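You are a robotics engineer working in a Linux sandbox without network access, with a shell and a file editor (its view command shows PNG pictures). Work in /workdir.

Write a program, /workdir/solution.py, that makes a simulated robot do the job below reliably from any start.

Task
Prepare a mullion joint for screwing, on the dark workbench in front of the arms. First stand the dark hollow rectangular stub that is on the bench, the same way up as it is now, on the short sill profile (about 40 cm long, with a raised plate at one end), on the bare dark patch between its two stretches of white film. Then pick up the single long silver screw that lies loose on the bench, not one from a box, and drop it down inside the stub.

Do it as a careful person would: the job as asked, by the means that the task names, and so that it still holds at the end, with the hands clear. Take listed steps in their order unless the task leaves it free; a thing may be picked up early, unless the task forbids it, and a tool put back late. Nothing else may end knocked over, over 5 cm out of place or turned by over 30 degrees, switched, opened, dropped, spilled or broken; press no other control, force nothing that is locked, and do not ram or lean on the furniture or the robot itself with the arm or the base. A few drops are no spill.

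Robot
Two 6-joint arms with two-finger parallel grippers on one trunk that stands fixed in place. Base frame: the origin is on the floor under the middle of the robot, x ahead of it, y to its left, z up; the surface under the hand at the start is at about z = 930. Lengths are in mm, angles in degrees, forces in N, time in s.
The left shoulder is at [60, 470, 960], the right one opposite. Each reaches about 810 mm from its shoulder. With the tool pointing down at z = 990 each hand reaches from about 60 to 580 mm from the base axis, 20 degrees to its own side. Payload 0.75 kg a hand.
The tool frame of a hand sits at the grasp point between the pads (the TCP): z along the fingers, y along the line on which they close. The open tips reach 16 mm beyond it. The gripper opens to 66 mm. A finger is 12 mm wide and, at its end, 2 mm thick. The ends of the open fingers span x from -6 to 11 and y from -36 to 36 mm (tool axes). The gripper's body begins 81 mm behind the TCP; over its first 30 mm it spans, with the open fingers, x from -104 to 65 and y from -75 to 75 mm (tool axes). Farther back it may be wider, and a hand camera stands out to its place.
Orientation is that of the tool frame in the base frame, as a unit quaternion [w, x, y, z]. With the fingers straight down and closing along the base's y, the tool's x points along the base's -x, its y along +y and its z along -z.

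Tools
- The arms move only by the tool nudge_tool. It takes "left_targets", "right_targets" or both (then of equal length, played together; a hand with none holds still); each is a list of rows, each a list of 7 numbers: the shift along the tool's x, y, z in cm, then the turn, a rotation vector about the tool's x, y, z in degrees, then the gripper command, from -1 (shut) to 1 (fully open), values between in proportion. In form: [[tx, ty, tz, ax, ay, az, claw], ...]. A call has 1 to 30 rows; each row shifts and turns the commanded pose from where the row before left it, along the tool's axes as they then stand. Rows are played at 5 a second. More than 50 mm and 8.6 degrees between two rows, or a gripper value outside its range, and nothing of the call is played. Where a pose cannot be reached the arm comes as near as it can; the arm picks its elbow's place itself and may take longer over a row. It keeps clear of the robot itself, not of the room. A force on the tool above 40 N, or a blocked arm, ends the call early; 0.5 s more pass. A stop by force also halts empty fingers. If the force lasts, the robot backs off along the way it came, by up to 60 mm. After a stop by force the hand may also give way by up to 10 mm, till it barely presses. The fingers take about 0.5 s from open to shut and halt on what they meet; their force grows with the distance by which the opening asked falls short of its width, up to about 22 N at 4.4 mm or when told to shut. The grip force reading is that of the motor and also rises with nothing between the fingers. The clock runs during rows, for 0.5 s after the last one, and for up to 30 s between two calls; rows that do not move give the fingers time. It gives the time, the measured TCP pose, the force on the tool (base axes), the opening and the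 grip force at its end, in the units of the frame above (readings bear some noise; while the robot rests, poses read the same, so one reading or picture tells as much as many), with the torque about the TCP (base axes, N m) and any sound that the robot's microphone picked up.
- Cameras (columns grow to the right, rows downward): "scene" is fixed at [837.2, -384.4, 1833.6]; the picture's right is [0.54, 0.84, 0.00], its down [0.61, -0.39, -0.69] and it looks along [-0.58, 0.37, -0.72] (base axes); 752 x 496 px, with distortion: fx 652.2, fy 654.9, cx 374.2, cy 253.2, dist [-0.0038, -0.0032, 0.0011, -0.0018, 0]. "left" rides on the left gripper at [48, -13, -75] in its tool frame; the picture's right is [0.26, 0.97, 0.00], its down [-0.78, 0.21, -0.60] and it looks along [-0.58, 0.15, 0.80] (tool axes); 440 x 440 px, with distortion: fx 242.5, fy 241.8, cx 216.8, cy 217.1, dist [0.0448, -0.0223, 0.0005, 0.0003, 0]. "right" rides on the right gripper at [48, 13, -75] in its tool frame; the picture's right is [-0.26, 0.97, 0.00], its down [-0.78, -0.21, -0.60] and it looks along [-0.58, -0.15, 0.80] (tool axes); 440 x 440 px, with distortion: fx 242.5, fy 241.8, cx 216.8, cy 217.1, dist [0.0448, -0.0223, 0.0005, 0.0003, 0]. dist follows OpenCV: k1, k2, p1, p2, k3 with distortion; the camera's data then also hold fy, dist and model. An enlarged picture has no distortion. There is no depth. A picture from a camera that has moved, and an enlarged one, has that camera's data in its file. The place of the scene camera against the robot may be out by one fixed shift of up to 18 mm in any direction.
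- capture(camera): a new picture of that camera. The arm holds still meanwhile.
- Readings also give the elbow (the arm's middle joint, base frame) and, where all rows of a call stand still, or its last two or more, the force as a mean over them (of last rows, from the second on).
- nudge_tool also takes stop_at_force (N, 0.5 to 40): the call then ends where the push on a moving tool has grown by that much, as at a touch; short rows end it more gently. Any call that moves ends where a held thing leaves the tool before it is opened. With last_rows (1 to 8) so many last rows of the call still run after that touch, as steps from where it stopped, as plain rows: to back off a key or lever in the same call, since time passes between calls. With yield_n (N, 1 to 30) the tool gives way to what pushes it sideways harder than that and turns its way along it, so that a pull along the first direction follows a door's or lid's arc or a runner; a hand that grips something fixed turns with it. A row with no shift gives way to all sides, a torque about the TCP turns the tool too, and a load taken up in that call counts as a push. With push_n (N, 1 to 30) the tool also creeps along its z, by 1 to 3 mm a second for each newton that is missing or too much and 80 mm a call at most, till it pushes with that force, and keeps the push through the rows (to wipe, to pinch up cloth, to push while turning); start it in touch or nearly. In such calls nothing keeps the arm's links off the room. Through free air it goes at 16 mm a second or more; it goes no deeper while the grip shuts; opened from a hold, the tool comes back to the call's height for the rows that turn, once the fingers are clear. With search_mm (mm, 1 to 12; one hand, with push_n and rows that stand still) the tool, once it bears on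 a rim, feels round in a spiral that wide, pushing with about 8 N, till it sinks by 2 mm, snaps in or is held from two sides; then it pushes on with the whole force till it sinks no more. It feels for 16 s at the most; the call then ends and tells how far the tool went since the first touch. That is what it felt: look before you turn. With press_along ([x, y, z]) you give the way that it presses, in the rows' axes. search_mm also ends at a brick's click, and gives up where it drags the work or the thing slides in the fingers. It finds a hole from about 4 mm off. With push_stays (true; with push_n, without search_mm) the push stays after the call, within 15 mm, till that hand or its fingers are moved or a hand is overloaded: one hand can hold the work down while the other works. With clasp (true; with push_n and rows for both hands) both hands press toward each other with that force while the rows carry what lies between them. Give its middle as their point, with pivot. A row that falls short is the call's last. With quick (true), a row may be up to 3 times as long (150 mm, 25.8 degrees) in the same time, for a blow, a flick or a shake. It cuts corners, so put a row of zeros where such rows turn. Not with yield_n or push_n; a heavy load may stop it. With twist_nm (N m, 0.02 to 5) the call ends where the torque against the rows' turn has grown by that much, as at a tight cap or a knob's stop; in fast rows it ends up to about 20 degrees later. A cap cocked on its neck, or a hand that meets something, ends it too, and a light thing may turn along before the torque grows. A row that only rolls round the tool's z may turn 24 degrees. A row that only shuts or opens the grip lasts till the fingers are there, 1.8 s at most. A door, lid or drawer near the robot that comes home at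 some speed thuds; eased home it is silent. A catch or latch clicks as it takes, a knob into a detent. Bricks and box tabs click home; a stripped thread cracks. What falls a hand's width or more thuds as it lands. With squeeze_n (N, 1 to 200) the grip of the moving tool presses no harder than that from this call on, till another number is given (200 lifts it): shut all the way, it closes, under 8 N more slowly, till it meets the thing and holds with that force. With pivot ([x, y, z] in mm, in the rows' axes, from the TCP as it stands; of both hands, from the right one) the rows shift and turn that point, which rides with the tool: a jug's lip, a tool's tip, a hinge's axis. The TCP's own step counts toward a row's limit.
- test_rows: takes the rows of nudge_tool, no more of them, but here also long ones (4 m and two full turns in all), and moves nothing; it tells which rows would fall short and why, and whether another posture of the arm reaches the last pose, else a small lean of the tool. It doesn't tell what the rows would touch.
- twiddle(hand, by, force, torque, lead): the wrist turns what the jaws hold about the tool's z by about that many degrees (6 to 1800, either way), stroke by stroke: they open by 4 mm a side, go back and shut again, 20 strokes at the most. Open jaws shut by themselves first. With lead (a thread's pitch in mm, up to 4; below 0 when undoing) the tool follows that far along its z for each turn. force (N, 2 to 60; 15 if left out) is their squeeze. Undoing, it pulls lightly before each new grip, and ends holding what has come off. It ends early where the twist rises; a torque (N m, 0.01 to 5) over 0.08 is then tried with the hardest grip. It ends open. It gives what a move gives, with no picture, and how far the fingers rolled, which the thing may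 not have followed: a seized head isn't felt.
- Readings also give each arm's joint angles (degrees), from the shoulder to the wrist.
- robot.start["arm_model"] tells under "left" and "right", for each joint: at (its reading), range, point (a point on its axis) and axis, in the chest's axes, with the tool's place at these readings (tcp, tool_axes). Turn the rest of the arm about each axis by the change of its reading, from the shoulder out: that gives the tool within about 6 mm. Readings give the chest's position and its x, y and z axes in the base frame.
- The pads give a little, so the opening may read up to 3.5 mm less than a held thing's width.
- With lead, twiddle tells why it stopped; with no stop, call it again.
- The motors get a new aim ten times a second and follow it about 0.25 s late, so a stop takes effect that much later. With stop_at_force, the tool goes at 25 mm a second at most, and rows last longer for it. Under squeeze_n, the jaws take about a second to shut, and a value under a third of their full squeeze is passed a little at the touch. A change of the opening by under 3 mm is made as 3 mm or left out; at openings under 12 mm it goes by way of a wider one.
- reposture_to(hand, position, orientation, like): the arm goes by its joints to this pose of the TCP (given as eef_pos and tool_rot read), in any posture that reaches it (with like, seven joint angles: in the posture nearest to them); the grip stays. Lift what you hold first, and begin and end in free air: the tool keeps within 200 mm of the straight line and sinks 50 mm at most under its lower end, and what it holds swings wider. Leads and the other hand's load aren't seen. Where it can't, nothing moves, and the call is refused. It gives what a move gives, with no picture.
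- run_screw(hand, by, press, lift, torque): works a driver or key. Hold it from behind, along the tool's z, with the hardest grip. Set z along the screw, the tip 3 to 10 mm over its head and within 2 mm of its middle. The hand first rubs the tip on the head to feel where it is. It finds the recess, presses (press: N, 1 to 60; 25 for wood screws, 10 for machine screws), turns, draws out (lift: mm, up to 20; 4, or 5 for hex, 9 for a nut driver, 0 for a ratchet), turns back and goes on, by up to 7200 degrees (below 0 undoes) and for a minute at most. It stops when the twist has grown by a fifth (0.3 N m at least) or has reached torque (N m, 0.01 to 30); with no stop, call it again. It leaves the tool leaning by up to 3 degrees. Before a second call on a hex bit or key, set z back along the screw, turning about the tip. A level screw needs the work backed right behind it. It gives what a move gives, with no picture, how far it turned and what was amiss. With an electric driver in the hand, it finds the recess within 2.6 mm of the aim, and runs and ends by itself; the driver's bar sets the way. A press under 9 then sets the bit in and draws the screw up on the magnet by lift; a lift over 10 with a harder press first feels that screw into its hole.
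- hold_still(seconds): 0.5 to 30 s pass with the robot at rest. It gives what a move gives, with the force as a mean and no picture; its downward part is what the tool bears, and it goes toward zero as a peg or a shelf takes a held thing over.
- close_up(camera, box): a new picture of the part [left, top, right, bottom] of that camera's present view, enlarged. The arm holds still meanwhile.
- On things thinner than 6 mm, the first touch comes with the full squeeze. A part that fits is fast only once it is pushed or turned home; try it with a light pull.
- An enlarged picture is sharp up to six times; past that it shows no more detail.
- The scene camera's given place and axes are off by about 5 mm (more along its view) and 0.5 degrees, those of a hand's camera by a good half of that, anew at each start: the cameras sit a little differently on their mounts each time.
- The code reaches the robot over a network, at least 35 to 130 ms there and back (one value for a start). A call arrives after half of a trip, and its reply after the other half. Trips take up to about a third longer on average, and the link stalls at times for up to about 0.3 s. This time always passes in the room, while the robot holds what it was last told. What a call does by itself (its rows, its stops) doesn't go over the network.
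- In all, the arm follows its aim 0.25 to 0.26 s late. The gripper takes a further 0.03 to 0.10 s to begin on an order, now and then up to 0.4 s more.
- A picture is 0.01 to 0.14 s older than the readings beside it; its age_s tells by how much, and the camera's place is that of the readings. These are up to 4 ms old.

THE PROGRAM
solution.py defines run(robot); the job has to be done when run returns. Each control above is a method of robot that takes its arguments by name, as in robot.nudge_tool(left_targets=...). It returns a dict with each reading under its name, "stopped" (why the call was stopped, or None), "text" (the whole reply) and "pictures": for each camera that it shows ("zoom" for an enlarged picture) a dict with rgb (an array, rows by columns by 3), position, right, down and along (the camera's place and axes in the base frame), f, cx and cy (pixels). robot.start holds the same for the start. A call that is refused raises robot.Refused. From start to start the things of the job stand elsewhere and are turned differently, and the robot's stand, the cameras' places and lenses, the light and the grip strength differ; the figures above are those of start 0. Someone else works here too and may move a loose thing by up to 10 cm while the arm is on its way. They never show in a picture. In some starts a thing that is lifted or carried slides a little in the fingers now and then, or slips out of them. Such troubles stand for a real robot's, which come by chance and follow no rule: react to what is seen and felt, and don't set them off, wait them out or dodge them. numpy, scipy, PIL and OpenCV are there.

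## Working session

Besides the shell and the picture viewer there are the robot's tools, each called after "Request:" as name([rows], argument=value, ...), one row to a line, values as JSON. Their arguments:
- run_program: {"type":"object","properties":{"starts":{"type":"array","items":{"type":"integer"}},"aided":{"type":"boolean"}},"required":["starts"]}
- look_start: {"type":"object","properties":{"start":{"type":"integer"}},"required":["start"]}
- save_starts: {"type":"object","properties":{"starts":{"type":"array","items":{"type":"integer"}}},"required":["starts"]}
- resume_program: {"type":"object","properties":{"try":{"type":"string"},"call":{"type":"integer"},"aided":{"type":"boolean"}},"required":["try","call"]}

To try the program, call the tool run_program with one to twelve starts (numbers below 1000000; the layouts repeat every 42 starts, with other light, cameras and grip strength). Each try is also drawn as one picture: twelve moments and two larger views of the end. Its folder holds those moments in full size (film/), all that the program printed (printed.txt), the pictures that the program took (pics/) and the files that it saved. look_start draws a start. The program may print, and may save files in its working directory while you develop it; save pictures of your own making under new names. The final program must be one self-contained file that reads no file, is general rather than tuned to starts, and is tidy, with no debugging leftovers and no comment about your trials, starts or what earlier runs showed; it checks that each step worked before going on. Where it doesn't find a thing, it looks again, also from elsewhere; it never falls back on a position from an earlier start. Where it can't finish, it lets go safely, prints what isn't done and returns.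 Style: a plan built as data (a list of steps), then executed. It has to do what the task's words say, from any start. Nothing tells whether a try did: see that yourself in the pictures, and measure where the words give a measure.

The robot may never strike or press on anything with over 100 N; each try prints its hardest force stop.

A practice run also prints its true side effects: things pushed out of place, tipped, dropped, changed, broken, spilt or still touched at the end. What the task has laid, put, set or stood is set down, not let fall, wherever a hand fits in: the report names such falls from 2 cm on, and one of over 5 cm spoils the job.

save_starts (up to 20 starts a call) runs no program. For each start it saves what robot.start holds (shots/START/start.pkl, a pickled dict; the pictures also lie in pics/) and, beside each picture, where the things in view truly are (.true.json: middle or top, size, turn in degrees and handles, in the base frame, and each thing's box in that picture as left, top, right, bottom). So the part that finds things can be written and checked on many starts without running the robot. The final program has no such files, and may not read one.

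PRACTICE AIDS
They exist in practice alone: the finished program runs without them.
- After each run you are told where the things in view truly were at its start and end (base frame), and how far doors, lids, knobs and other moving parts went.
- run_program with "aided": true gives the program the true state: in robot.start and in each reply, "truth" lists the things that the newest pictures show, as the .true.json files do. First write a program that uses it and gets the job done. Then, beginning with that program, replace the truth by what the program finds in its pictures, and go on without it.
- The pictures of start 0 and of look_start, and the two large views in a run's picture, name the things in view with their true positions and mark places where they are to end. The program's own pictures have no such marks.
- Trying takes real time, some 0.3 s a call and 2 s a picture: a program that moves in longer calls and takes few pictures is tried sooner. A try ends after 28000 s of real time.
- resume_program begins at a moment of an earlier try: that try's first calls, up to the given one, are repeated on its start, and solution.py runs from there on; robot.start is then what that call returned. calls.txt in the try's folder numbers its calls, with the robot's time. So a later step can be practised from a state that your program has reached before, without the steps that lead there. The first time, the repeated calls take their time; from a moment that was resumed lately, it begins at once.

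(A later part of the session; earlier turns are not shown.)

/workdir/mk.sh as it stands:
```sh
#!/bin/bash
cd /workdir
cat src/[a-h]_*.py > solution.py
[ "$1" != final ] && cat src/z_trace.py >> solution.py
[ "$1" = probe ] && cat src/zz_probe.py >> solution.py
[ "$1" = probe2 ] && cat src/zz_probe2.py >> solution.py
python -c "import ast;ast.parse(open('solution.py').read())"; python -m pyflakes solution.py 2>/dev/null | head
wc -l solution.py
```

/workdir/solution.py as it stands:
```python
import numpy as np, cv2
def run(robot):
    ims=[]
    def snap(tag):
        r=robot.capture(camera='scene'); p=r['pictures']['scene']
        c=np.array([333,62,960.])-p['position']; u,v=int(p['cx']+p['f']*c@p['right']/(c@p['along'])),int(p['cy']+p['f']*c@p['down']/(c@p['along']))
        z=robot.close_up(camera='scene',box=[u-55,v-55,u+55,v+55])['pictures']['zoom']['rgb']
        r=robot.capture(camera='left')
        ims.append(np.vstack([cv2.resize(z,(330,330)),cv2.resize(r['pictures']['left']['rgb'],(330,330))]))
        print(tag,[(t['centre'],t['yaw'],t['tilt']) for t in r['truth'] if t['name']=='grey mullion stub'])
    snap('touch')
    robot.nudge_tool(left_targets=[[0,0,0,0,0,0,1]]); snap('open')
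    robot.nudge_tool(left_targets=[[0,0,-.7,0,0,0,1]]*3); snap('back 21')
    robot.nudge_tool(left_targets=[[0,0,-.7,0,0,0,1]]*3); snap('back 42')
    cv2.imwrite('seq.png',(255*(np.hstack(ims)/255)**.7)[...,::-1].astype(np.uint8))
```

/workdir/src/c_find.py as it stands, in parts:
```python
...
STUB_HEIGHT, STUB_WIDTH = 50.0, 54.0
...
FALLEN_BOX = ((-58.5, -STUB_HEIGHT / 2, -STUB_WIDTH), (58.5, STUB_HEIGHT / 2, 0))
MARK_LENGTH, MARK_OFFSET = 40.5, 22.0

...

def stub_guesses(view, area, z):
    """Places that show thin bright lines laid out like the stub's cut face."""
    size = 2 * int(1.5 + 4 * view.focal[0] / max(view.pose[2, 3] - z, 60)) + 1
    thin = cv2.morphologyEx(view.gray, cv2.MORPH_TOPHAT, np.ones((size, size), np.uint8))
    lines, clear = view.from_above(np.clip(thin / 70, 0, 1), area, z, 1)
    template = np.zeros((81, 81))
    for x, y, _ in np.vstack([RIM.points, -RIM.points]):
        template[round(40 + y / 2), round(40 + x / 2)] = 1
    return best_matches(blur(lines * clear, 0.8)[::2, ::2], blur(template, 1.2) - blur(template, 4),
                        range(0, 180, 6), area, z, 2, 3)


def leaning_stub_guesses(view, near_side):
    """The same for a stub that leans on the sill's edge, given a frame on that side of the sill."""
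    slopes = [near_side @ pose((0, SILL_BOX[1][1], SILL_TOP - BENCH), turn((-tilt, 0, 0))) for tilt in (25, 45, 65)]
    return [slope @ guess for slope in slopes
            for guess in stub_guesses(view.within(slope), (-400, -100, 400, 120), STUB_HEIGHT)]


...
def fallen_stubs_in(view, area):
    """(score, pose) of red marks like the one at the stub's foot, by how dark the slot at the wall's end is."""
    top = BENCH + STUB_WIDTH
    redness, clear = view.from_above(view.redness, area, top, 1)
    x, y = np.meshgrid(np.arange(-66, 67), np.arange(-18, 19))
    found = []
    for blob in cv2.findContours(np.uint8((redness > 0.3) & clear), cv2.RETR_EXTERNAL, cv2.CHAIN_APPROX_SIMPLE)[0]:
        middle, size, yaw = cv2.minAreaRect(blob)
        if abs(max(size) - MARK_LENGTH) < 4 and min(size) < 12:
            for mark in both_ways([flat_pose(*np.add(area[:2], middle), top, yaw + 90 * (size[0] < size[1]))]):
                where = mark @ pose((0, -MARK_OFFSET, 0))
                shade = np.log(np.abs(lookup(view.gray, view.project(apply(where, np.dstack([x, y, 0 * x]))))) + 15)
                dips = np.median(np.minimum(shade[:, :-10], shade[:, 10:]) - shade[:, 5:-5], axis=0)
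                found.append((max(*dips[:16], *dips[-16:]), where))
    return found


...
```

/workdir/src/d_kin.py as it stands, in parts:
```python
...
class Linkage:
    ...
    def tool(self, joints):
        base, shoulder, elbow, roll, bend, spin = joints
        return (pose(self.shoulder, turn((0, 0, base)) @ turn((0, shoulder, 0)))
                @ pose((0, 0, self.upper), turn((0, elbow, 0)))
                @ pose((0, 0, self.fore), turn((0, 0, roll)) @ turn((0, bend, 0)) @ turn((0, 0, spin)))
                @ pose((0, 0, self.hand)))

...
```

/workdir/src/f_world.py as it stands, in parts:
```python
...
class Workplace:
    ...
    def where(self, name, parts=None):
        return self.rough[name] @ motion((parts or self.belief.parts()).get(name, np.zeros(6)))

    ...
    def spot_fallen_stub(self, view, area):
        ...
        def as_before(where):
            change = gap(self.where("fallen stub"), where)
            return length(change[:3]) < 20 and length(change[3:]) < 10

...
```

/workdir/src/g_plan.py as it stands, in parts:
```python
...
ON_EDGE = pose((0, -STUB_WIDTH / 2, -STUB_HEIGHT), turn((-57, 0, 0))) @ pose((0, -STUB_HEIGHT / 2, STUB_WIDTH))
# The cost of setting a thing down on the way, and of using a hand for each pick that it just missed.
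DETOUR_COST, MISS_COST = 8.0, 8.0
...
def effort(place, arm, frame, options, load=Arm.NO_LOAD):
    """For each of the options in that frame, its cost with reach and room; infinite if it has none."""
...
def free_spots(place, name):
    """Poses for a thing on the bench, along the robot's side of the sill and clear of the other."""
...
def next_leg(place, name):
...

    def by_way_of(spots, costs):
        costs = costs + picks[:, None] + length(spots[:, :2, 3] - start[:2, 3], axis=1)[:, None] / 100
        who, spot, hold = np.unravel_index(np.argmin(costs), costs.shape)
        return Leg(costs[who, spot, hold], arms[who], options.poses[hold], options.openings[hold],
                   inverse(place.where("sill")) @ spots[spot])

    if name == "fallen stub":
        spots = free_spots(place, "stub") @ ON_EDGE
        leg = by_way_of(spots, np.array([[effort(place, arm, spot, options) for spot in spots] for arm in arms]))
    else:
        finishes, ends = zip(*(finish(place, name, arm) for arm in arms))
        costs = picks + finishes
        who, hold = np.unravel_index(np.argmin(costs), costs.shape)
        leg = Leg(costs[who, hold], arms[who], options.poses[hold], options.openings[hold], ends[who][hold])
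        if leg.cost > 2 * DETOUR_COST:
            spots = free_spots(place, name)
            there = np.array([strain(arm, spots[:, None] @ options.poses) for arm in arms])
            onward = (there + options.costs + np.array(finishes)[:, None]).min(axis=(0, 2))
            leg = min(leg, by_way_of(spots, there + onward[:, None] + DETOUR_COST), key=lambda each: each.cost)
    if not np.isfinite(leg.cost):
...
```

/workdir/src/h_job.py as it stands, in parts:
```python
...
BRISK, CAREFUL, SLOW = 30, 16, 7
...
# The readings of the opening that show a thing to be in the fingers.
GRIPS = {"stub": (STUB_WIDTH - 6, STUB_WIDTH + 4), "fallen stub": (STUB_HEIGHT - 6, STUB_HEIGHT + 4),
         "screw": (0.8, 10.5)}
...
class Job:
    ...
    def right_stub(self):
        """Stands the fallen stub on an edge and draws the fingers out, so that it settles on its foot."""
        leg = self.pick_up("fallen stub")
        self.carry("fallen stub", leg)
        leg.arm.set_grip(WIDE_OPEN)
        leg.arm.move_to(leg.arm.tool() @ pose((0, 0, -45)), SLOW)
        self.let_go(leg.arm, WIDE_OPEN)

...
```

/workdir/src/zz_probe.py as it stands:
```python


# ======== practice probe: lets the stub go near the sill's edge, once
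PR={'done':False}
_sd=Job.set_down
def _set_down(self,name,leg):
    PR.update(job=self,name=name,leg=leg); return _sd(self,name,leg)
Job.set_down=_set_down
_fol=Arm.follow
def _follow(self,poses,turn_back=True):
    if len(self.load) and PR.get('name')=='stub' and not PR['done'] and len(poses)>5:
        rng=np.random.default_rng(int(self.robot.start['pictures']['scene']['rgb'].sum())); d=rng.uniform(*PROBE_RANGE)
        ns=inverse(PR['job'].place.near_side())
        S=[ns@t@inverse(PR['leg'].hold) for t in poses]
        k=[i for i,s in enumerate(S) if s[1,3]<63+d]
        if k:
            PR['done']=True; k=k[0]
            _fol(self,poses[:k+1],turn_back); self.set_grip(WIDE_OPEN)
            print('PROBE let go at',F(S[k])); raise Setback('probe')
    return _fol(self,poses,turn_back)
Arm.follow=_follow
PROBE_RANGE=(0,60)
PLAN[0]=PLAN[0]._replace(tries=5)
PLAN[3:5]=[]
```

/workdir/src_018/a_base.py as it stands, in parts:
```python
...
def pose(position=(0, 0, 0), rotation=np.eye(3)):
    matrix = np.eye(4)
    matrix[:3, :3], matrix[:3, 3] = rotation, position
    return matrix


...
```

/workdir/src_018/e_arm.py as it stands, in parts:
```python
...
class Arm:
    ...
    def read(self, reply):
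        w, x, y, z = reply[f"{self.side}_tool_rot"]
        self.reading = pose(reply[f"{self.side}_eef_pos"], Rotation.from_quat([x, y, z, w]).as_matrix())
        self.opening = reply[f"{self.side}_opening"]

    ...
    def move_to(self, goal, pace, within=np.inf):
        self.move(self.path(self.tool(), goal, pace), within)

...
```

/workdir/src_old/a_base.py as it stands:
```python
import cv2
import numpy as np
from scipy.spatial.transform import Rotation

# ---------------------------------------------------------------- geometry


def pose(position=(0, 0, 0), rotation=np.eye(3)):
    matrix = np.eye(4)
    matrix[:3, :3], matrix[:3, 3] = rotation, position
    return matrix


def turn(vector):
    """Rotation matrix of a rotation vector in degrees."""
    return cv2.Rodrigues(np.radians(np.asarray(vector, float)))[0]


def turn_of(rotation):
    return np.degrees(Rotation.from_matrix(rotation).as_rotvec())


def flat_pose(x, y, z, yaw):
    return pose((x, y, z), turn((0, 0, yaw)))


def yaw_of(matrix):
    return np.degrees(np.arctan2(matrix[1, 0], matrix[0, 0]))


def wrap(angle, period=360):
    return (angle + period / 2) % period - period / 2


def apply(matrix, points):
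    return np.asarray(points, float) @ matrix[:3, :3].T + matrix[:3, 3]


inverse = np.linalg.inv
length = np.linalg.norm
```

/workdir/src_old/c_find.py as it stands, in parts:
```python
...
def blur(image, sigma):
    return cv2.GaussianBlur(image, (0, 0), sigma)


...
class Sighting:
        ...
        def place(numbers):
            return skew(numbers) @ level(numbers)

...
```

View /workdir/v/a.png

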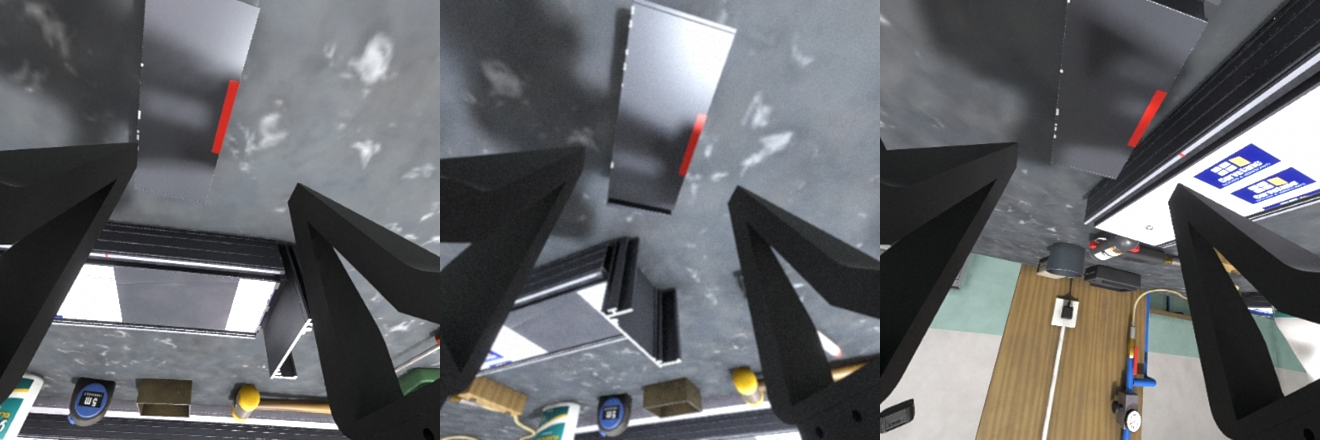

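```bash
cd /workdir; python - <<'E'
def sub(f,a,b):
    s=open(f).read(); assert s.count(a)==1,(f,a,s.count(a)); open(f,'w').write(s.replace(a,b))
f='src/c_find.py'
sub(f,'(redness > 0.3)','(redness > 0.18)')
sub(f,'abs(max(size) - MARK_LENGTH) < 4 and min(size) < 12','abs(max(size) - MARK_LENGTH) < 5 and min(size) < 14')
sub(f,'MARK_LENGTH, MARK_OFFSET = 40.5, 22.0','MARK_LENGTH, MARK_OFFSET = 41.0, 22.0')
sub(f,'def stub_guesses(view, area, z):','def stub_guesses(view, area, z, yaws=range(0, 180, 6)):')
sub(f,'''blur(template, 1.2) - blur(template, 4),
                        range(0, 180, 6), area, z, 2, 3)''','''blur(template, 1.2) - blur(template, 4),
                        yaws, area, z, 2, 3)''')
sub(f,'(-400, -100, 400, 120), STUB_HEIGHT)]','(-400, -100, 400, 120), STUB_HEIGHT, range(42, 139, 6))]')
sub(f,'a stub that leans on the sill\'s edge, given','a stub with one end up on the sill\'s edge, given')
sub('src/f_world.py','length(change[:3]) < 20 and','length(change[:3]) < 50 and')
f='src/g_plan.py'
sub(f,'''# The cost of setting a thing''','''# How far the lower finger is then drawn out sideways, since the stub is dragged along a little.
PULL_OUT = 65.0
# The cost of setting a thing''')
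sub(f,'''        spots = free_spots(place, "stub") @ ON_EDGE
        leg = by_way_of(spots, np.array([[effort(place, arm, spot, options) for spot in spots] for arm in arms]))
''','''        spots = free_spots(place, "stub")
        there = [[[effort(place, arm, spot @ pose((0, out, 0)) @ ON_EDGE, options) for spot in spots] for arm in arms]
                 for out in (0, PULL_OUT)]
        leg = by_way_of(spots @ ON_EDGE, np.max(there, axis=0))
''')
f='src/h_job.py'
sub(f,'''        leg.arm.move_to(leg.arm.tool() @ pose((0, 0, -45)), SLOW)
''','''        upright = self.place.where("sill") @ leg.end @ inverse(ON_EDGE)
        leg.arm.move_to(pose(PULL_OUT * upright[:3, 1]) @ leg.arm.tool(), CAREFUL)
''')
sub(f,'"fallen stub": (STUB_HEIGHT - 6, STUB_HEIGHT + 4)','"fallen stub": (STUB_HEIGHT - 10, STUB_HEIGHT + 4)')
E
python t25.py runs/020_start{129,132} | cut -c1-200 | grep -v 'False  \[\]'; ./mk.sh probe
```

```text
runs/020_start129
25 scene False [([474.0, 65.0, 957.0], 103.0, 90)] []
28 scene False [([474.0, 65.0, 957.0], 103.0, 90)] ['-0.01 532 107 102', '0.09 489 98 -78', '-0.01 525 80 104', '0.85 482 69 -76']
   leg left 11.8 [ 0. 30.  0.] [399.  109.  973.8] [ -4.1  15.8 -60.6] [-29.7  24.5 100.  -81.7  47.4  40.4] 1.2s
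31 left False  ['-0.01 524 79 104', '0.00 481 69 -76']
runs/020_start132
24 scene False [([453.0, 156.0, 983.0], 0.0, 33)] []
26 scene False [([453.0, 156.0, 983.0], 0.0, 33)] []
29 left False [([453.0, 156.0, 983.0], 0.0, 33)] ['0.01 464 203 178', '0.25 462 159 -2', '0.01 467 157 167', '0.00 457 115 -13']
30 scene False [([453.0, 156.0, 983.0], 0.0, 33)] []
33 scene False [([453.0, 156.0, 983.0], 0.0, 33)] []
36 left False [([453.0, 156.0, 983.0], 0.0, 33)] ['0.02 467 157 167', '0.00 458 114 -13']
37 scene False [([453.0, 156.0, 983.0], 0.0, 33)] []
40 scene False [([453.0, 156.0, 983.0], 0.0, 33)] []
43 left True [([453.0, 156.0, 983.0], 0.0, 33)] [449.  151.1 974.8] 0 34 ['0.01 462 203 180', '0.21 462 159 -0', '0.11 466 157 169', '0.00 457 114 -11']
   leg left 7.5 [ 0. 25.  0.] [ 554.   200.7 1003. ] [-0.2 25.  -0. ] [-33.3  38.5  54.4  14.6  66.5 -36.5] 0.0s
45 left True  [455.8 152.2 982.2] 0 33 []
1488 solution.py
```

Request:
run_program(starts=[129,130,133,134,135,136], aided=true)

```text
start 129: the program ran to its end; ended at 118 s after 58 calls; force stops 0; side effects: stub tipped; picture: runs/023_start129/film.png
truly, at the start (base frame, mm): grey mullion stub middle [406.0, 83.0, 955.0], turned 70.0 degrees; sill profile top top [600.0, 190.0, 975.0], turned 180.0 degrees; long screw middle [490.0, 0.0, 934.0], turned 25.0 degrees; grey mullion stub bore top [405.0, 79.0, 930.0], turned 70.0 degrees; scrap tin middle [610.0, -380.0, 960.0], turned -180.0 degrees; aluminium scrap middle [610.0, -399.0, 939.0], turned -90.0 degrees; black-topped battery middle [625.0, -523.0, 953.0], turned -95.0 degrees; sill end channel middle [598.0, 304.0, 959.0], slid to 9.0 (shut 0.0, open 20.0); short sill profile middle [600.0, 100.0, 952.0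], turned 180.0 degrees; grey air screwdriver direction switch middle [610.0, -240.0, 953.0], slid to 0.0 (shut 0.0, open 12.0); front sill screw middle [600.0, 0.0, 964.0], turned 180.0 degrees
truly, at the end (base frame, mm): grey mullion stub middle [599.0, 209.0, 1000.0], turned 179.0 degrees; sill profile top top [600.0, 190.0, 975.0], turned -180.0 degrees; long screw middle [489.0, 0.0, 934.0], turned 25.0 degrees; grey mullion stub bore top [603.0, 209.0, 1025.0], turned 179.0 degrees; scrap tin middle [610.0, -380.0, 960.0], turned -180.0 degrees; aluminium scrap middle [610.0, -399.0, 939.0], turned -90.0 degrees; black-topped battery middle [625.0, -523.0, 953.0], turned -95.0 degrees; sill end channel middle [598.0, 304.0, 959.0], slid to 9.0 (shut 0.0, open 20.0); grey air screwdriver direction switch middle [610.0, -240.0, 953.0], slid to 0.0 (shut 0.0, open 12.0); hand screwdriver middle [695.0, 599.0, 945.0], turned -12.0 degrees; second connector screw middle [680.0, 450.0, 959.0], turned to 1800.0 degrees (shut 0.0, open 1800.0); second connector near cheek middle [680.0, 469.0, 947.0], slid to 3.2 (shut 0.0, open 3.0)
truly, parts that move: sill end channel slides from 0 (shut) to 20 (open) mm: 9 at the start, 9 to 9 on the way, 9 at the end; grey air screwdriver direction switch slides from 0 (shut) to 12 (open) mm: 0 at the start, 0 to 0 on the way, 0 at the end; second connector screw turns from 0 (shut) to 1800 (open) degrees: 1800 at the start, 1800 to 1800 on the way, 1800 at the end; second connector near cheek slides from 0 (shut) to 3 (open) mm: 3.2 at the start, 3.2 to 3.2 on the way, 3.2 at the end; second connector far cheek slides from 0 (shut) to 3 (open) mm: 3.2 at the start, 3.2 to 3.2 on the way, 3.2 at the end; grey air screwdriver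 spindle turns from 0 (shut) to 360 (open) degrees: 0 at the start, 0 to 0 on the way, 0 at the end; grey air screwdriver trigger slides from 0 (shut) to 6 (open) mm: -0 at the start, -0 to -0 on the way, -0 at the end
PROBE let go at [-108.2 73.0 148.0 y33.3]
Trying to stand the stub on the bare patch: probe
Done: find the sill and the stub
Done: have the stub the right way up
Done: stand the stub on the bare patch
Done: take the hands clear

start 130: the program ran to its end; ended at 535 s after 147 calls; force stops 0; side effects: stub tipped; stub was dropped, not set down; picture: runs/023_start130/film.png
truly, at the start (base frame, mm): grey mullion stub middle [352.0, -36.0, 955.0], turned -42.0 degrees; sill profile top top [550.0, 40.0, 975.0], turned 180.0 degrees; long screw middle [432.0, -135.0, 934.0], turned -57.0 degrees; grey mullion stub bore top [349.0, -33.0, 930.0], turned -42.0 degrees; sill end channel middle [548.0, 154.0, 959.0], slid to 9.0 (shut 0.0, open 20.0); front sill screw middle [550.0, -150.0, 964.0], turned 180.0 degrees; rear sill screw middle [550.0, -210.0, 964.0], turned 180.0 degrees; short sill profile middle [550.0, -50.0, 952.0], turned 180.0 degrees; grey air screwdriver spindle middle [585.0, -269.0, 951.0], turned to 0.0 degrees (shut 0.0, open 360.0); second connector far cheek middle [630.0, 281.0, 947.0], slid to 3.2 (shut 0.0, open 3.0); second connector screw middle [630.0, 300.0, 959.0], turned to 1800.0 degrees (shut 0.0, open 1800.0)
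truly, at the end (base frame, mm): grey mullion stub middle [441.0, 48.0, 982.0], turned -24.0 degrees; sill profile top top [550.0, 40.0, 975.0], turned 180.0 degrees; long screw middle [432.0, -135.0, 934.0], turned -57.0 degrees; scrap tin middle [560.0, -530.0, 960.0], turned -180.0 degrees; grey air screwdriver direction switch middle [560.0, -390.0, 953.0], slid to 0.0 (shut 0.0, open 12.0); aluminium scrap middle [560.0, -549.0, 939.0], turned -90.0 degrees; hand screwdriver middle [645.0, 449.0, 945.0], turned -12.0 degrees; grey air screwdriver middle [673.0, -359.0, 947.0], turned 90.0 degrees; black-topped battery middle [575.0, -673.0, 953.0], turned -95.0 degrees; grey air screwdriver trigger middle [624.0, -356.0, 950.0], slid to -0.0 (shut 0.0, open 6.0); second connector near cheek middle [630.0, 319.0, 947.0], slid to 3.2 (shut 0.0, open 3.0); grey air screwdriver spindle middle [585.0, -269.0, 951.0], turned to 0.0 degrees (shut 0.0, open 360.0); second connector screw middle [630.0, 300.0, 959.0], turned to 1800.0 degrees (shut 0.0, open 1800.0); rear sill screw middle [550.0, -210.0, 964.0], turned 180.0 degrees; mullion connector middle [630.0, 300.0, 945.0], turned 180.0 degrees; second connector far cheek middle [630.0, 281.0, 947.0], slid to 3.2 (shut 0.0, open 3.0)
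truly, parts that move: sill end channel slides from 0 (shut) to 20 (open) mm: 9 at the start, 9 to 9 on the way, 9 at the end; grey air screwdriver spindle turns from 0 (shut) to 360 (open) degrees: 0 at the start, 0 to 0 on the way, 0 at the end; second connector far cheek slides from 0 (shut) to 3 (open) mm: 3.2 at the start, 3.2 to 3.2 on the way, 3.2 at the end; second connector screw turns from 0 (shut) to 1800 (open) degrees: 1800 at the start, 1800 to 1800 on the way, 1800 at the end; second connector near cheek slides from 0 (shut) to 3 (open) mm: 3.2 at the start, 3.2 to 3.2 on the way, 3.2 at the end; grey air screwdriver direction switch slides from 0 (shut) to 12 (open) mm: 0 at the start, 0 to 0 on the way, 0 at the end; grey air screwdriver trigger slides from 0 (shut) to 6 (open) mm: -0 at the start, -0 to -0 on the way, -0 at the end; spray bottle trigger turns from 0 (shut) to 20 (open) degrees: -0 at the start, -0 to -0 on the way, -0 at the end
PROBE let go at [-55.7 110.7 147.9 y-116.0]
Trying to stand the stub on the bare patch: probe
NOT DONE: find the sill and the stub
NOT DONE: have the stub the right way up
NOT DONE: stand the stub on the bare patch
Done: take the hands clear

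start 133: the program ran to its end; ended at 87 s after 53 calls; force stops 0; side effects: none; picture: runs/023_start133/film.png
truly, at the start (base frame, mm): grey mullion stub middle [288.0, 188.0, 955.0], turned -72.0 degrees; sill profile top top [550.0, 140.0, 975.0], turned 180.0 degrees; long screw middle [408.0, -62.0, 934.0], turned -4.0 degrees; grey mullion stub bore top [287.0, 192.0, 930.0], turned -72.0 degrees; scrap tin middle [560.0, -430.0, 960.0], turned -180.0 degrees; sill end channel middle [548.0, 254.0, 959.0], slid to 9.0 (shut 0.0, open 20.0); black-topped battery middle [575.0, -573.0, 953.0], turned -95.0 degrees; grey air screwdriver direction switch middle [560.0, -290.0, 953.0], slid to 0.0 (shut 0.0, open 12.0); short sill profile middle [550.0, 50.0, 952.0], turned 180.0 degrees; front sill screw middle [550.0, -50.0, 964.0], turned 180.0 degrees; grey air screwdriver middle [673.0, -259.0, 947.0], turned 90.0 degrees; grey air screwdriver trigger middle [624.0, -256.0, 950.0], slid to -0.0 (shut 0.0, open 6.0); second connector far cheek middle [630.0, 381.0, 947.0], slid to 3.2 (shut 0.0, open 3.0); second connector screw middle [630.0, 400.0, 959.0], turned to 1800.0 degrees (shut 0.0, open 1800.0)
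truly, at the end (base frame, mm): grey mullion stub middle [551.0, 154.0, 1000.0], turned 0.0 degrees; sill profile top top [550.0, 140.0, 975.0], turned 180.0 degrees; long screw middle [408.0, -62.0, 934.0], turned -4.0 degrees; grey mullion stub bore top [547.0, 154.0, 975.0], turned 0.0 degrees; scrap tin middle [560.0, -430.0, 960.0], turned -180.0 degrees; black-topped battery middle [575.0, -573.0, 953.0], turned -95.0 degrees; grey air screwdriver direction switch middle [560.0, -290.0, 953.0], slid to 0.0 (shut 0.0, open 12.0); hand screwdriver middle [645.0, 549.0, 945.0], turned -12.0 degrees; sill end channel middle [548.0, 254.0, 959.0], slid to 9.0 (shut 0.0, open 20.0); second connector screw middle [630.0, 400.0, 959.0], turned to 1800.0 degrees (shut 0.0, open 1800.0); second connector near cheek middle [630.0, 419.0, 947.0], slid to 3.2 (shut 0.0, open 3.0); mullion connector middle [630.0, 400.0, 945.0], turned 180.0 degrees; second connector far cheek middle [630.0, 381.0, 947.0], slid to 3.2 (shut 0.0, open 3.0); grey air screwdriver middle [673.0, -259.0, 947.0], turned 90.0 degrees; grey air screwdriver trigger middle [624.0, -256.0, 950.0], slid to -0.0 (shut 0.0, open 6.0)
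truly, parts that move: sill end channel slides from 0 (shut) to 20 (open) mm: 9 at the start, 9 to 9 on the way, 9 at the end; grey air screwdriver direction switch slides from 0 (shut) to 12 (open) mm: 0 at the start, 0 to 0 on the way, 0 at the end; grey air screwdriver trigger slides from 0 (shut) to 6 (open) mm: -0 at the start, -0 to -0 on the way, -0 at the end; second connector far cheek slides from 0 (shut) to 3 (open) mm: 3.2 at the start, 3.2 to 3.2 on the way, 3.2 at the end; second connector screw turns from 0 (shut) to 1800 (open) degrees: 1800 at the start, 1800 to 1800 on the way, 1800 at the end; second connector near cheek slides from 0 (shut) to 3 (open) mm: 3.2 at the start, 3.2 to 3.2 on the way, 3.2 at the end; grey air screwdriver spindle turns from 0 (shut) to 360 (open) degrees: 0 at the start, 0 to 0 on the way, 0 at the end
PROBE let go at [-3.0 76.8 148.0 y-115.0]
Trying to stand the stub on the bare patch: probe
Done: find the sill and the stub
Done: have the stub the right way up
Done: stand the stub on the bare patch
Done: take the hands clear

start 134: the program ran to its end; ended at 105 s after 56 calls; force stops 0; side effects: none; picture: runs/023_start134/film.png
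truly, at the start (base frame, mm): grey mullion stub middle [309.0, 185.0, 955.0], turned 16.0 degrees; sill profile top top [550.0, 290.0, 975.0], turned 180.0 degrees; long screw middle [439.0, 89.0, 934.0], turned 116.0 degrees; grey mullion stub bore top [305.0, 184.0, 930.0], turned 16.0 degrees; sill end channel middle [548.0, 404.0, 959.0], slid to 9.0 (shut 0.0, open 20.0); short sill profile middle [550.0, 200.0, 952.0], turned 180.0 degrees; black-topped battery middle [575.0, -423.0, 953.0], turned -95.0 degrees; front sill screw middle [550.0, 100.0, 964.0], turned 180.0 degrees; rear sill screw middle [550.0, 40.0, 964.0], turned 180.0 degrees; battery charger plug middle [690.0, -587.0, 1060.0], turned -180.0 degrees
truly, at the end (base frame, mm): grey mullion stub middle [550.0, 307.0, 1000.0], turned 0.0 degrees; sill profile top top [550.0, 290.0, 975.0], turned 180.0 degrees; long screw middle [439.0, 89.0, 934.0], turned 116.0 degrees; grey mullion stub bore top [546.0, 307.0, 975.0], turned 0.0 degrees; sill end channel middle [548.0, 404.0, 959.0], slid to 9.0 (shut 0.0, open 20.0); black-topped battery middle [575.0, -423.0, 953.0], turned -95.0 degrees; second connector screw middle [630.0, 550.0, 959.0], turned to 1800.0 degrees (shut 0.0, open 1800.0); second connector far cheek middle [630.0, 531.0, 947.0], slid to 3.2 (shut 0.0, open 3.0); mullion connector middle [630.0, 550.0, 945.0], turned 180.0 degrees; second connector near cheek middle [630.0, 569.0, 947.0], slid to 3.2 (shut 0.0, open 3.0); battery charger plug middle [690.0, -587.0, 1060.0], turned -180.0 degrees; short sill profile middle [550.0, 200.0, 952.0], turned 180.0 degrees; hand screwdriver middle [645.0, 699.0, 945.0], turned -12.0 degrees
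truly, parts that move: sill end channel slides from 0 (shut) to 20 (open) mm: 9 at the start, 9 to 9 on the way, 9 at the end; second connector screw turns from 0 (shut) to 1800 (open) degrees: 1800 at the start, 1800 to 1800 on the way, 1800 at the end; second connector far cheek slides from 0 (shut) to 3 (open) mm: 3.2 at the start, 3.2 to 3.2 on the way, 3.2 at the end; second connector near cheek slides from 0 (shut) to 3 (open) mm: 3.2 at the start, 3.2 to 3.2 on the way, 3.2 at the end; grey air screwdriver spindle turns from 0 (shut) to 360 (open) degrees: 0 at the start, 0 to 0 on the way, 0 at the end; grey air screwdriver direction switch slides from 0 (shut) to 12 (open) mm: 0 at the start, 0 to 0 on the way, 0 at the end; grey air screwdriver trigger slides from 0 (shut) to 6 (open) mm: -0 at the start, -0 to -0 on the way, -0 at the end; spray bottle trigger turns from 0 (shut) to 20 (open) degrees: -0 at the start, -0 to -0 on the way, -0 at the end
PROBE let go at [-39.9 70.7 148.0 y-85.1]
Trying to stand the stub on the bare patch: probe
Done: find the sill and the stub
Done: have the stub the right way up
Done: stand the stub on the bare patch
Done: take the hands clear

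start 135: the program ran to its end; ended at 543 s after 146 calls; force stops 0; side effects: stub tipped; picture: runs/023_start135/film.png
truly, at the start (base frame, mm): grey mullion stub middle [310.0, 32.0, 955.0], turned 174.0 degrees; sill profile top top [550.0, 40.0, 975.0], turned 180.0 degrees; long screw middle [404.0, -132.0, 934.0], turned -40.0 degrees; grey mullion stub bore top [314.0, 31.0, 930.0], turned 174.0 degrees; front sill screw middle [550.0, -150.0, 964.0], turned 180.0 degrees; sill end channel middle [548.0, 153.0, 959.0], slid to 9.0 (shut 0.0, open 20.0); rear sill screw middle [550.0, -210.0, 964.0], turned 180.0 degrees; short sill profile middle [550.0, -50.0, 952.0], turned 180.0 degrees; grey air screwdriver spindle middle [585.0, -269.0, 951.0], turned to 0.0 degrees (shut 0.0, open 360.0)
truly, at the end (base frame, mm): grey mullion stub middle [418.0, 63.0, 988.0], turned -6.0 degrees; sill profile top top [550.0, 40.0, 975.0], turned 180.0 degrees; long screw middle [404.0, -132.0, 934.0], turned -40.0 degrees; grey mullion stub bore top [443.0, 60.0, 992.0], turned -6.0 degrees; scrap tin middle [560.0, -530.0, 960.0], turned 180.0 degrees; grey air screwdriver direction switch middle [560.0, -390.0, 953.0], slid to 0.0 (shut 0.0, open 12.0); hand screwdriver middle [645.0, 449.0, 945.0], turned -12.0 degrees; grey air screwdriver middle [673.0, -359.0, 947.0], turned 90.0 degrees; black-topped battery middle [574.0, -674.0, 953.0], turned -95.0 degrees; grey air screwdriver trigger middle [624.0, -357.0, 950.0], slid to -0.0 (shut 0.0, open 6.0); rear sill screw middle [550.0, -210.0, 964.0], turned 180.0 degrees; second connector near cheek middle [630.0, 318.0, 947.0], slid to 3.2 (shut 0.0, open 3.0); second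 connector screw middle [630.0, 300.0, 959.0], turned to 1800.0 degrees (shut 0.0, open 1800.0); mullion connector middle [630.0, 300.0, 945.0], turned 180.0 degrees; second connector far cheek middle [630.0, 281.0, 947.0], slid to 3.2 (shut 0.0, open 3.0)
truly, parts that move: sill end channel slides from 0 (shut) to 20 (open) mm: 9 at the start, 9 to 9 on the way, 9 at the end; grey air screwdriver spindle turns from 0 (shut) to 360 (open) degrees: 0 at the start, 0 to 0 on the way, 0 at the end; second connector near cheek slides from 0 (shut) to 3 (open) mm: 3.2 at the start, 3.2 to 3.2 on the way, 3.2 at the end; second connector screw turns from 0 (shut) to 1800 (open) degrees: 1800 at the start, 1800 to 1800 on the way, 1800 at the end; second connector far cheek slides from 0 (shut) to 3 (open) mm: 3.2 at the start, 3.2 to 3.2 on the way, 3.2 at the end; grey air screwdriver trigger slides from 0 (shut) to 6 (open) mm: -0 at the start, -0 to -0 on the way, -0 at the end; grey air screwdriver direction switch slides from 0 (shut) to 12 (open) mm: 0 at the start, 0 to 0 on the way, 0 at the end; spray bottle trigger turns from 0 (shut) to 20 (open) degrees: -0 at the start, -0 to -0 on the way, -0 at the end
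PROBE let go at [-2.6 54.0 148.0 y84.9]
Trying to stand the stub on the bare patch: probe
NOT DONE: find the sill and the stub
NOT DONE: have the stub the right way up
NOT DONE: stand the stub on the bare patch
Done: take the hands clear

start 136: the program ran to its end; ended at 110 s after 41 calls; force stops 0; side effects: none; picture: runs/023_start136/film.png
truly, at the start (base frame, mm): grey mullion stub middle [458.0, 123.0, 955.0], turned -125.0 degrees; sill profile top top [650.0, 140.0, 975.0], turned 180.0 degrees; long screw middle [515.0, -60.0, 934.0], turned -116.0 degrees; scrap tin middle [660.0, -430.0, 960.0], turned -180.0 degrees; aluminium scrap middle [660.0, -430.0, 939.0], turned -90.0 degrees; aluminium scrap middle [660.0, -411.0, 939.0], turned -90.0 degrees; black-topped battery middle [675.0, -573.0, 953.0], turned -95.0 degrees
truly, at the end (base frame, mm): grey mullion stub middle [592.0, 80.0, 1000.0], turned -59.0 degrees; sill profile top top [650.0, 140.0, 975.0], turned -180.0 degrees; long screw middle [515.0, -60.0, 934.0], turned -116.0 degrees; grey mullion stub bore top [590.0, 83.0, 975.0], turned -59.0 degrees; scrap tin middle [660.0, -430.0, 960.0], turned -180.0 degrees; aluminium scrap middle [660.0, -430.0, 939.0], turned -90.0 degrees; aluminium scrap middle [660.0, -411.0, 939.0], turned -90.0 degrees; black-topped battery middle [675.0, -573.0, 953.0], turned -95.0 degrees
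truly, parts that move: sill end channel slides from 0 (shut) to 20 (open) mm: 9 at the start, 9 to 9 on the way, 9 at the end; second connector far cheek slides from 0 (shut) to 3 (open) mm: 3.2 at the start, 3.2 to 3.2 on the way, 3.2 at the end; second connector near cheek slides from 0 (shut) to 3 (open) mm: 3.2 at the start, 3.2 to 3.2 on the way, 3.2 at the end; grey air screwdriver spindle turns from 0 (shut) to 360 (open) degrees: 0 at the start, 0 to 0 on the way, 0 at the end; grey air screwdriver direction switch slides from 0 (shut) to 12 (open) mm: 0 at the start, 0 to 0 on the way, 0 at the end; grey air screwdriver trigger slides from 0 (shut) to 6 (open) mm: -0 at the start, -0 to -0 on the way, -0 at the end
PROBE let go at [-79.9 60.7 154.6 y-148.5]
Trying to stand the stub on the bare patch: probe
Trying to stand the stub on the bare patch: the stub is not to be seen where it was
Trying to stand the stub on the bare patch: the stub is not to be seen where it was
Trying to stand the stub on the bare patch: the stub is not to be seen where it was
Trying to stand the stub on the bare patch: the stub is not to be seen where it was
NOT DONE: find the sill and the stub
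NOT DONE: have the stub the right way up
NOT DONE: stand the stub on the bare patch
Done: take the hands clear
```

```bash
cd /workdir && ls && cat mk.sh && wc -l src/*.py && ls runs | tail -20
```

```text
cat.py
dev.py
f.py
fing.pkl
fing.py
fing2.py
fing3.pkl
fing3.py
fr.pkl
head.py
lib.py
mk.sh
mont.py
obs.pkl
ok.py
pics
plot.py
runs
s.sh
shots
solution.py
src
src_018
src_old
start0
t1.py
t10.py
t11.py
t12.py
t13.py
t14.py
t15.py
t16.py
t17.py
t18.py
t19.py
t2.py
t20.py
t21.py
t22.py
t23.py
t24.py
t25.py
t26.py
t27.py
t3.py
t4.py
t5.py
t6.py
t7.py
t8.py
t9.py
tab.py
v
#!/bin/bash
cd /workdir
cat src/[a-h]_*.py > solution.py
[ "$1" != final ] && cat src/z_trace.py >> solution.py
[ "$1" = probe ] && cat src/zz_probe.py >> solution.py
[ "$1" = probe2 ] && cat src/zz_probe2.py >> solution.py
python -c "import ast;ast.parse(open('solution.py').read())"; python -m pyflakes solution.py 2>/dev/null | head
wc -l solution.py
   77 src/a_base.py
  173 src/b_view.py
  183 src/c_find.py
  145 src/d_kin.py
  173 src/e_arm.py
  183 src/f_world.py
  133 src/g_plan.py
  315 src/h_job.py
   82 src/z_trace.py
   24 src/zz_probe.py
 1488 total
019_start126
019_start127
019_start128
019_start129
019_start130
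019_start131
019_start132
020_start125
020_start126
020_start129
020_start130
020_start132
021_start130
022_start130
023_start129
023_start130
023_start133
023_start134
023_start135
023_start136
```

```bash
cd /workdir && cat src/a_base.py src/b_view.py
```

```text
"""Stands the mullion stub on the sill's bare patch and drops the long screw into it.

Lengths are in mm and angles in degrees. A pose is a 4 x 4 matrix in the base frame.
"""
from collections import Counter, namedtuple
from contextlib import suppress
from copy import copy
from itertools import product

import cv2
import numpy as np
from numpy.linalg import inv as inverse, norm as length
from scipy.spatial.transform import Rotation

# ---------------------------------------------------------------- geometry


def pose(position=(0, 0, 0), rotation=np.eye(3)):
    matrix = np.eye(4)
    matrix[:3, :3], matrix[:3, 3] = rotation, position
    return matrix


def turn(vector):
    """Rotation matrix of a rotation vector."""
    return cv2.Rodrigues(np.radians(np.asarray(vector, float)))[0]


def motion(numbers):
    """Pose of a shift followed by a rotation vector."""
    return pose(numbers[:3], turn(numbers[3:]))


def gap(start, end):
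    """The motion from one pose to another, in the axes of the first."""
    step = inverse(start) @ end
    return np.r_[step[:3, 3], np.degrees(Rotation.from_matrix(step[:3, :3]).as_rotvec())]


def flat_pose(x, y, z, yaw):
    return pose((x, y, z), turn((0, 0, yaw)))


def raised(matrix, height):
    return pose((0, 0, height)) @ matrix


def yaw_of(matrix):
    return np.degrees(np.arctan2(matrix[1, 0], matrix[0, 0]))


def wrap(angle, period=360):
    return (angle + period / 2) % period - period / 2


def apply(matrix, points):
    """Points moved by a pose, or by each of a stack of poses."""
    return np.asarray(points, float) @ np.swapaxes(matrix[..., :3, :3], -1, -2) + matrix[..., None, :3, 3]


def box_points(low, high, spacing=1000):
    """Points on the faces of a box; only its corners unless a spacing is given."""
    ticks = [np.linspace(a, b, 1 + int(np.ceil((b - a) / spacing))) for a, b in zip(low, high)]
    points = np.array(list(product(*ticks)))
    return points[((points == low) | (points == high)).any(axis=1)]


def box_distance(points, low, high):
    """Distance of points from a box, below zero inside it."""
    beyond = np.maximum(np.subtract(low, points), np.subtract(points, high))
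    return length(np.maximum(beyond, 0), axis=-1) + np.minimum(beyond.max(axis=-1), 0)


def slope_of(function, numbers):
    """The Jacobian of a function, with one column for each number."""
    value = function(numbers)
    return np.array([function(numbers + 0.01 * unit) - value for unit in np.eye(len(numbers))]).T / 0.01


# ---------------------------------------------------------------- pictures


def camera_pose(picture):
    axes = np.array([picture["right"], picture["down"], picture["along"]], float).T
    return pose(picture["position"], Rotation.from_matrix(axes).as_matrix())


def blur(image, sigma):
    return cv2.GaussianBlur(image, (0, 0), sigma)


def lookup(image, pixels):
    """Bilinear samples of an image at an array of pixels; 0 outside it."""
    if pixels.ndim == 2:
        return lookup(image, pixels[None])[0]
    grid = np.clip(pixels, -9999, 9999).astype(np.float32)
    return cv2.remap(image, grid[..., 0], grid[..., 1], cv2.INTER_LINEAR)


class View:
    """An undistorted picture, where it was taken from, and which pixels are usable."""

    def __init__(self, camera, picture):
        self.camera = camera
        self.pose = self.told = camera_pose(picture)
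        self.focal = np.array([picture["f"], picture.get("fy", picture["f"])], float)
        self.centre = np.array([picture["cx"], picture["cy"]], float)
        rgb = blur(np.asarray(picture["rgb"], np.float32), 0.6)
        self.clear = np.ones(rgb.shape[:2], np.float32)
        if picture.get("dist") is not None:
            lens = np.diag([*self.focal, 1.0])
            lens[:2, 2] = self.centre
            maps = cv2.initUndistortRectifyMap(lens, np.array(picture["dist"], float), None, lens,
                                               self.clear.shape[::-1], cv2.CV_32FC1)
            rgb = cv2.remap(rgb, *maps, cv2.INTER_CUBIC, borderMode=cv2.BORDER_REPLICATE)
            self.clear = cv2.remap(self.clear, *maps, cv2.INTER_NEAREST)
        self.gray = rgb.mean(axis=2)
        self.redness = (rgb[..., 0] - rgb[..., 1:].max(axis=2)) / (np.abs(rgb[..., 0]) + 30)

    def project(self, points):
        local = (np.asarray(points, float) - self.pose[:3, 3]) @ self.pose[:3, :3]
        return local[..., :2] / np.maximum(local[..., 2:], 1e-3) * self.focal + self.centre

    def scale(self, point):
        """Pixels to the mm at that point."""
        return self.focal[0] / length(self.pose[:3, 3] - point)

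    def sees(self, points):
        return lookup(self.clear, self.project(points)) > 0.99

    def within(self, frame):
        """This view with its pose given in another frame."""
        view = copy(self)
        view.pose = inverse(frame) @ self.pose
        return view

    def without(self, shapes):
        """This view with the outlines of convex sets of points marked as unusable."""
        view = copy(self)
        view.clear = self.clear.copy()
        for points in shapes:
            ahead = points[(points - self.pose[:3, 3]) @ self.pose[:3, 2] > 5]
            if len(ahead) >= 3:
                hull = cv2.convexHull(np.clip(self.project(ahead), -9999, 9999).astype(np.int32))
                cv2.fillConvexPoly(view.clear, hull, 0)
                cv2.polylines(view.clear, [hull], True, 0, 5)
        return view

    def from_above(self, image, area, z, step):
        """The level plane at z inside area (x0, y0, x1, y1): columns along x, rows along y."""
        x, y = np.meshgrid(np.arange(area[0], area[2], step), np.arange(area[1], area[3], step))
        pixels = self.project(np.stack([x, y, np.full(x.shape, z)], axis=-1))
        return lookup(image, pixels), lookup(self.clear, pixels) > 0.99


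Sighting = namedtuple("Sighting", "relative noise seen agrees")


class Outline:
    """Points along a thing's straight edges.

    A line is (start, end, across, width). With a width it is a bright stripe; with none
    it is a step that gets brighter in the direction `across`.
    """

    def __init__(self, lines, spacing):
        rows = []
        for number, (start, end, across, width) in enumerate(lines):
            start, end = np.array(start, float), np.array(end, float)
            count = max(2, round(length(end - start) / spacing))
            for share in (np.arange(count) + 0.5) / count:
                rows.append([*(start + share * (end - start)),
                             *((end - start) / length(end - start)), *across, width, number])
        rows = np.array(rows)
        self.points, self.along, self.across = rows[:, 0:3], rows[:, 3:6], rows[:, 6:9]
        self.width, self.line = rows[:, 9], rows[:, 10].astype(int)

    def pixels(self, view, where, shift=0):
        return view.project(apply(where, self.points + shift))

    def measure(self, view, where, reach):
        """Per point: the edge's normal in the picture, how far off it was found, and its contrast."""
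        pixels = self.pixels(view, where)
        along = self.pixels(view, where, self.along) - pixels
        normal = along[:, ::-1] * (1, -1) / (length(along, axis=1, keepdims=True) + 1e-9)
        scale = np.sum((self.pixels(view, where, self.across) - pixels) * normal, axis=1)
        normal *= np.where(scale < 0, -1, 1)[:, None]
        half = np.where(self.width > 0, np.maximum(np.abs(scale) * self.width / 2, 1.1), 0)[:, None]
        offsets = np.linspace(-reach, reach, 1 + 2 * int(min(4 * reach, 20 + reach)))

        def profile(image, shift):
            return lookup(image, pixels[:, None] + (offsets + shift)[..., None] * normal[:, None])

        rise = np.maximum(profile(view.gray, 1 - half) - profile(view.gray, -1 - half), 0)
        fall = np.maximum(profile(view.gray, half - 1) - profile(view.gray, half + 1), 0)
        response = np.where(half > 0, np.sqrt(rise * fall), rise)
        usable = np.minimum(profile(view.clear, -1 - half), profile(view.clear, half + 1)) > 0.99
        best = np.argmax(response * usable * (1 - 0.5 * (offsets / reach) ** 2), axis=1)
        contrast = response[np.arange(len(best)), best]
        return normal, offsets[best], np.where(usable[:, len(offsets) // 2], contrast, np.nan)

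    def slope(self, view, place, numbers, normal):
        return slope_of(lambda n: np.sum(self.pixels(view, place(n)) * normal, axis=1), numbers)

    def fit(self, view, place, numbers, reach):
        """Adjusts the numbers of place(numbers) -> pose, each about 1 in size, to the picture."""
        for reach in [*np.geomspace(max(reach, 2), 2, 8), 2, 2]:
            normal, offset, contrast = self.measure(view, place(numbers), reach)
            contrast = np.nan_to_num(contrast)
            if np.count_nonzero(contrast) < 12:
                break
            weight = np.minimum(contrast / np.median(contrast[contrast > 0]), 1) ** 2
            slope, change = self.slope(view, place, numbers, normal), np.zeros(len(numbers))
            for scale in (reach, 0.5 * reach, 0.25 * reach):
                trust = weight / (1 + ((offset - slope @ change) / scale) ** 2) ** 2 / (0.1 + scale ** 2)
                change = np.linalg.solve((slope.T * trust) @ slope + np.eye(len(numbers)),
                                         (slope.T * trust) @ offset - numbers)
            numbers = numbers + change
        return numbers

    def sighting(self, view, where, least_contrast):
        """Which points are in view, which lie on their edges, and how well they fix the pose."""
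        normal, offset, contrast = self.measure(view, where, 3)
        agrees = (np.abs(offset) <= 1) & (np.nan_to_num(contrast) > least_contrast)
        slope = self.slope(view, lambda n: where @ motion(n), np.zeros(6), normal)[agrees]
        relative = inverse(view.pose) @ where
        depth = np.r_[0.004 * inverse(relative)[:3, 3], 0, 0, 0]
        noise = (inverse(slope.T @ slope / 2 + 1e-4 * np.eye(6))
                 + np.diag([0.5, 0.5, 0.5, 0.2, 0.2, 0.2]) ** 2 + np.outer(depth, depth))
        return Sighting(relative, noise, ~np.isnan(contrast), agrees)

    def sight(self, view, guess, doubt):
        """The best sighting near a guessed pose whose error has the covariance `doubt`."""
        root = np.linalg.cholesky(doubt)

        def place(numbers):
            return guess @ motion(root @ numbers)

        normal = self.measure(view, guess, 1)[0]
        spread = np.median(length(self.slope(view, place, np.zeros(6), normal), axis=1))
        fits = [self.fit(view, place, np.zeros(6), min(share * spread, 60)) for share in (2.5, 1.2, 0.4)]
        return max((self.sighting(view, place(numbers), 12) for numbers in fits), key=support)


def support(sighting):
    return sighting.agrees.sum() - 0.25 * sighting.seen.sum()


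def agreement(sighting):
    return sighting.agrees.sum() / max(sighting.seen.sum(), 1)
```

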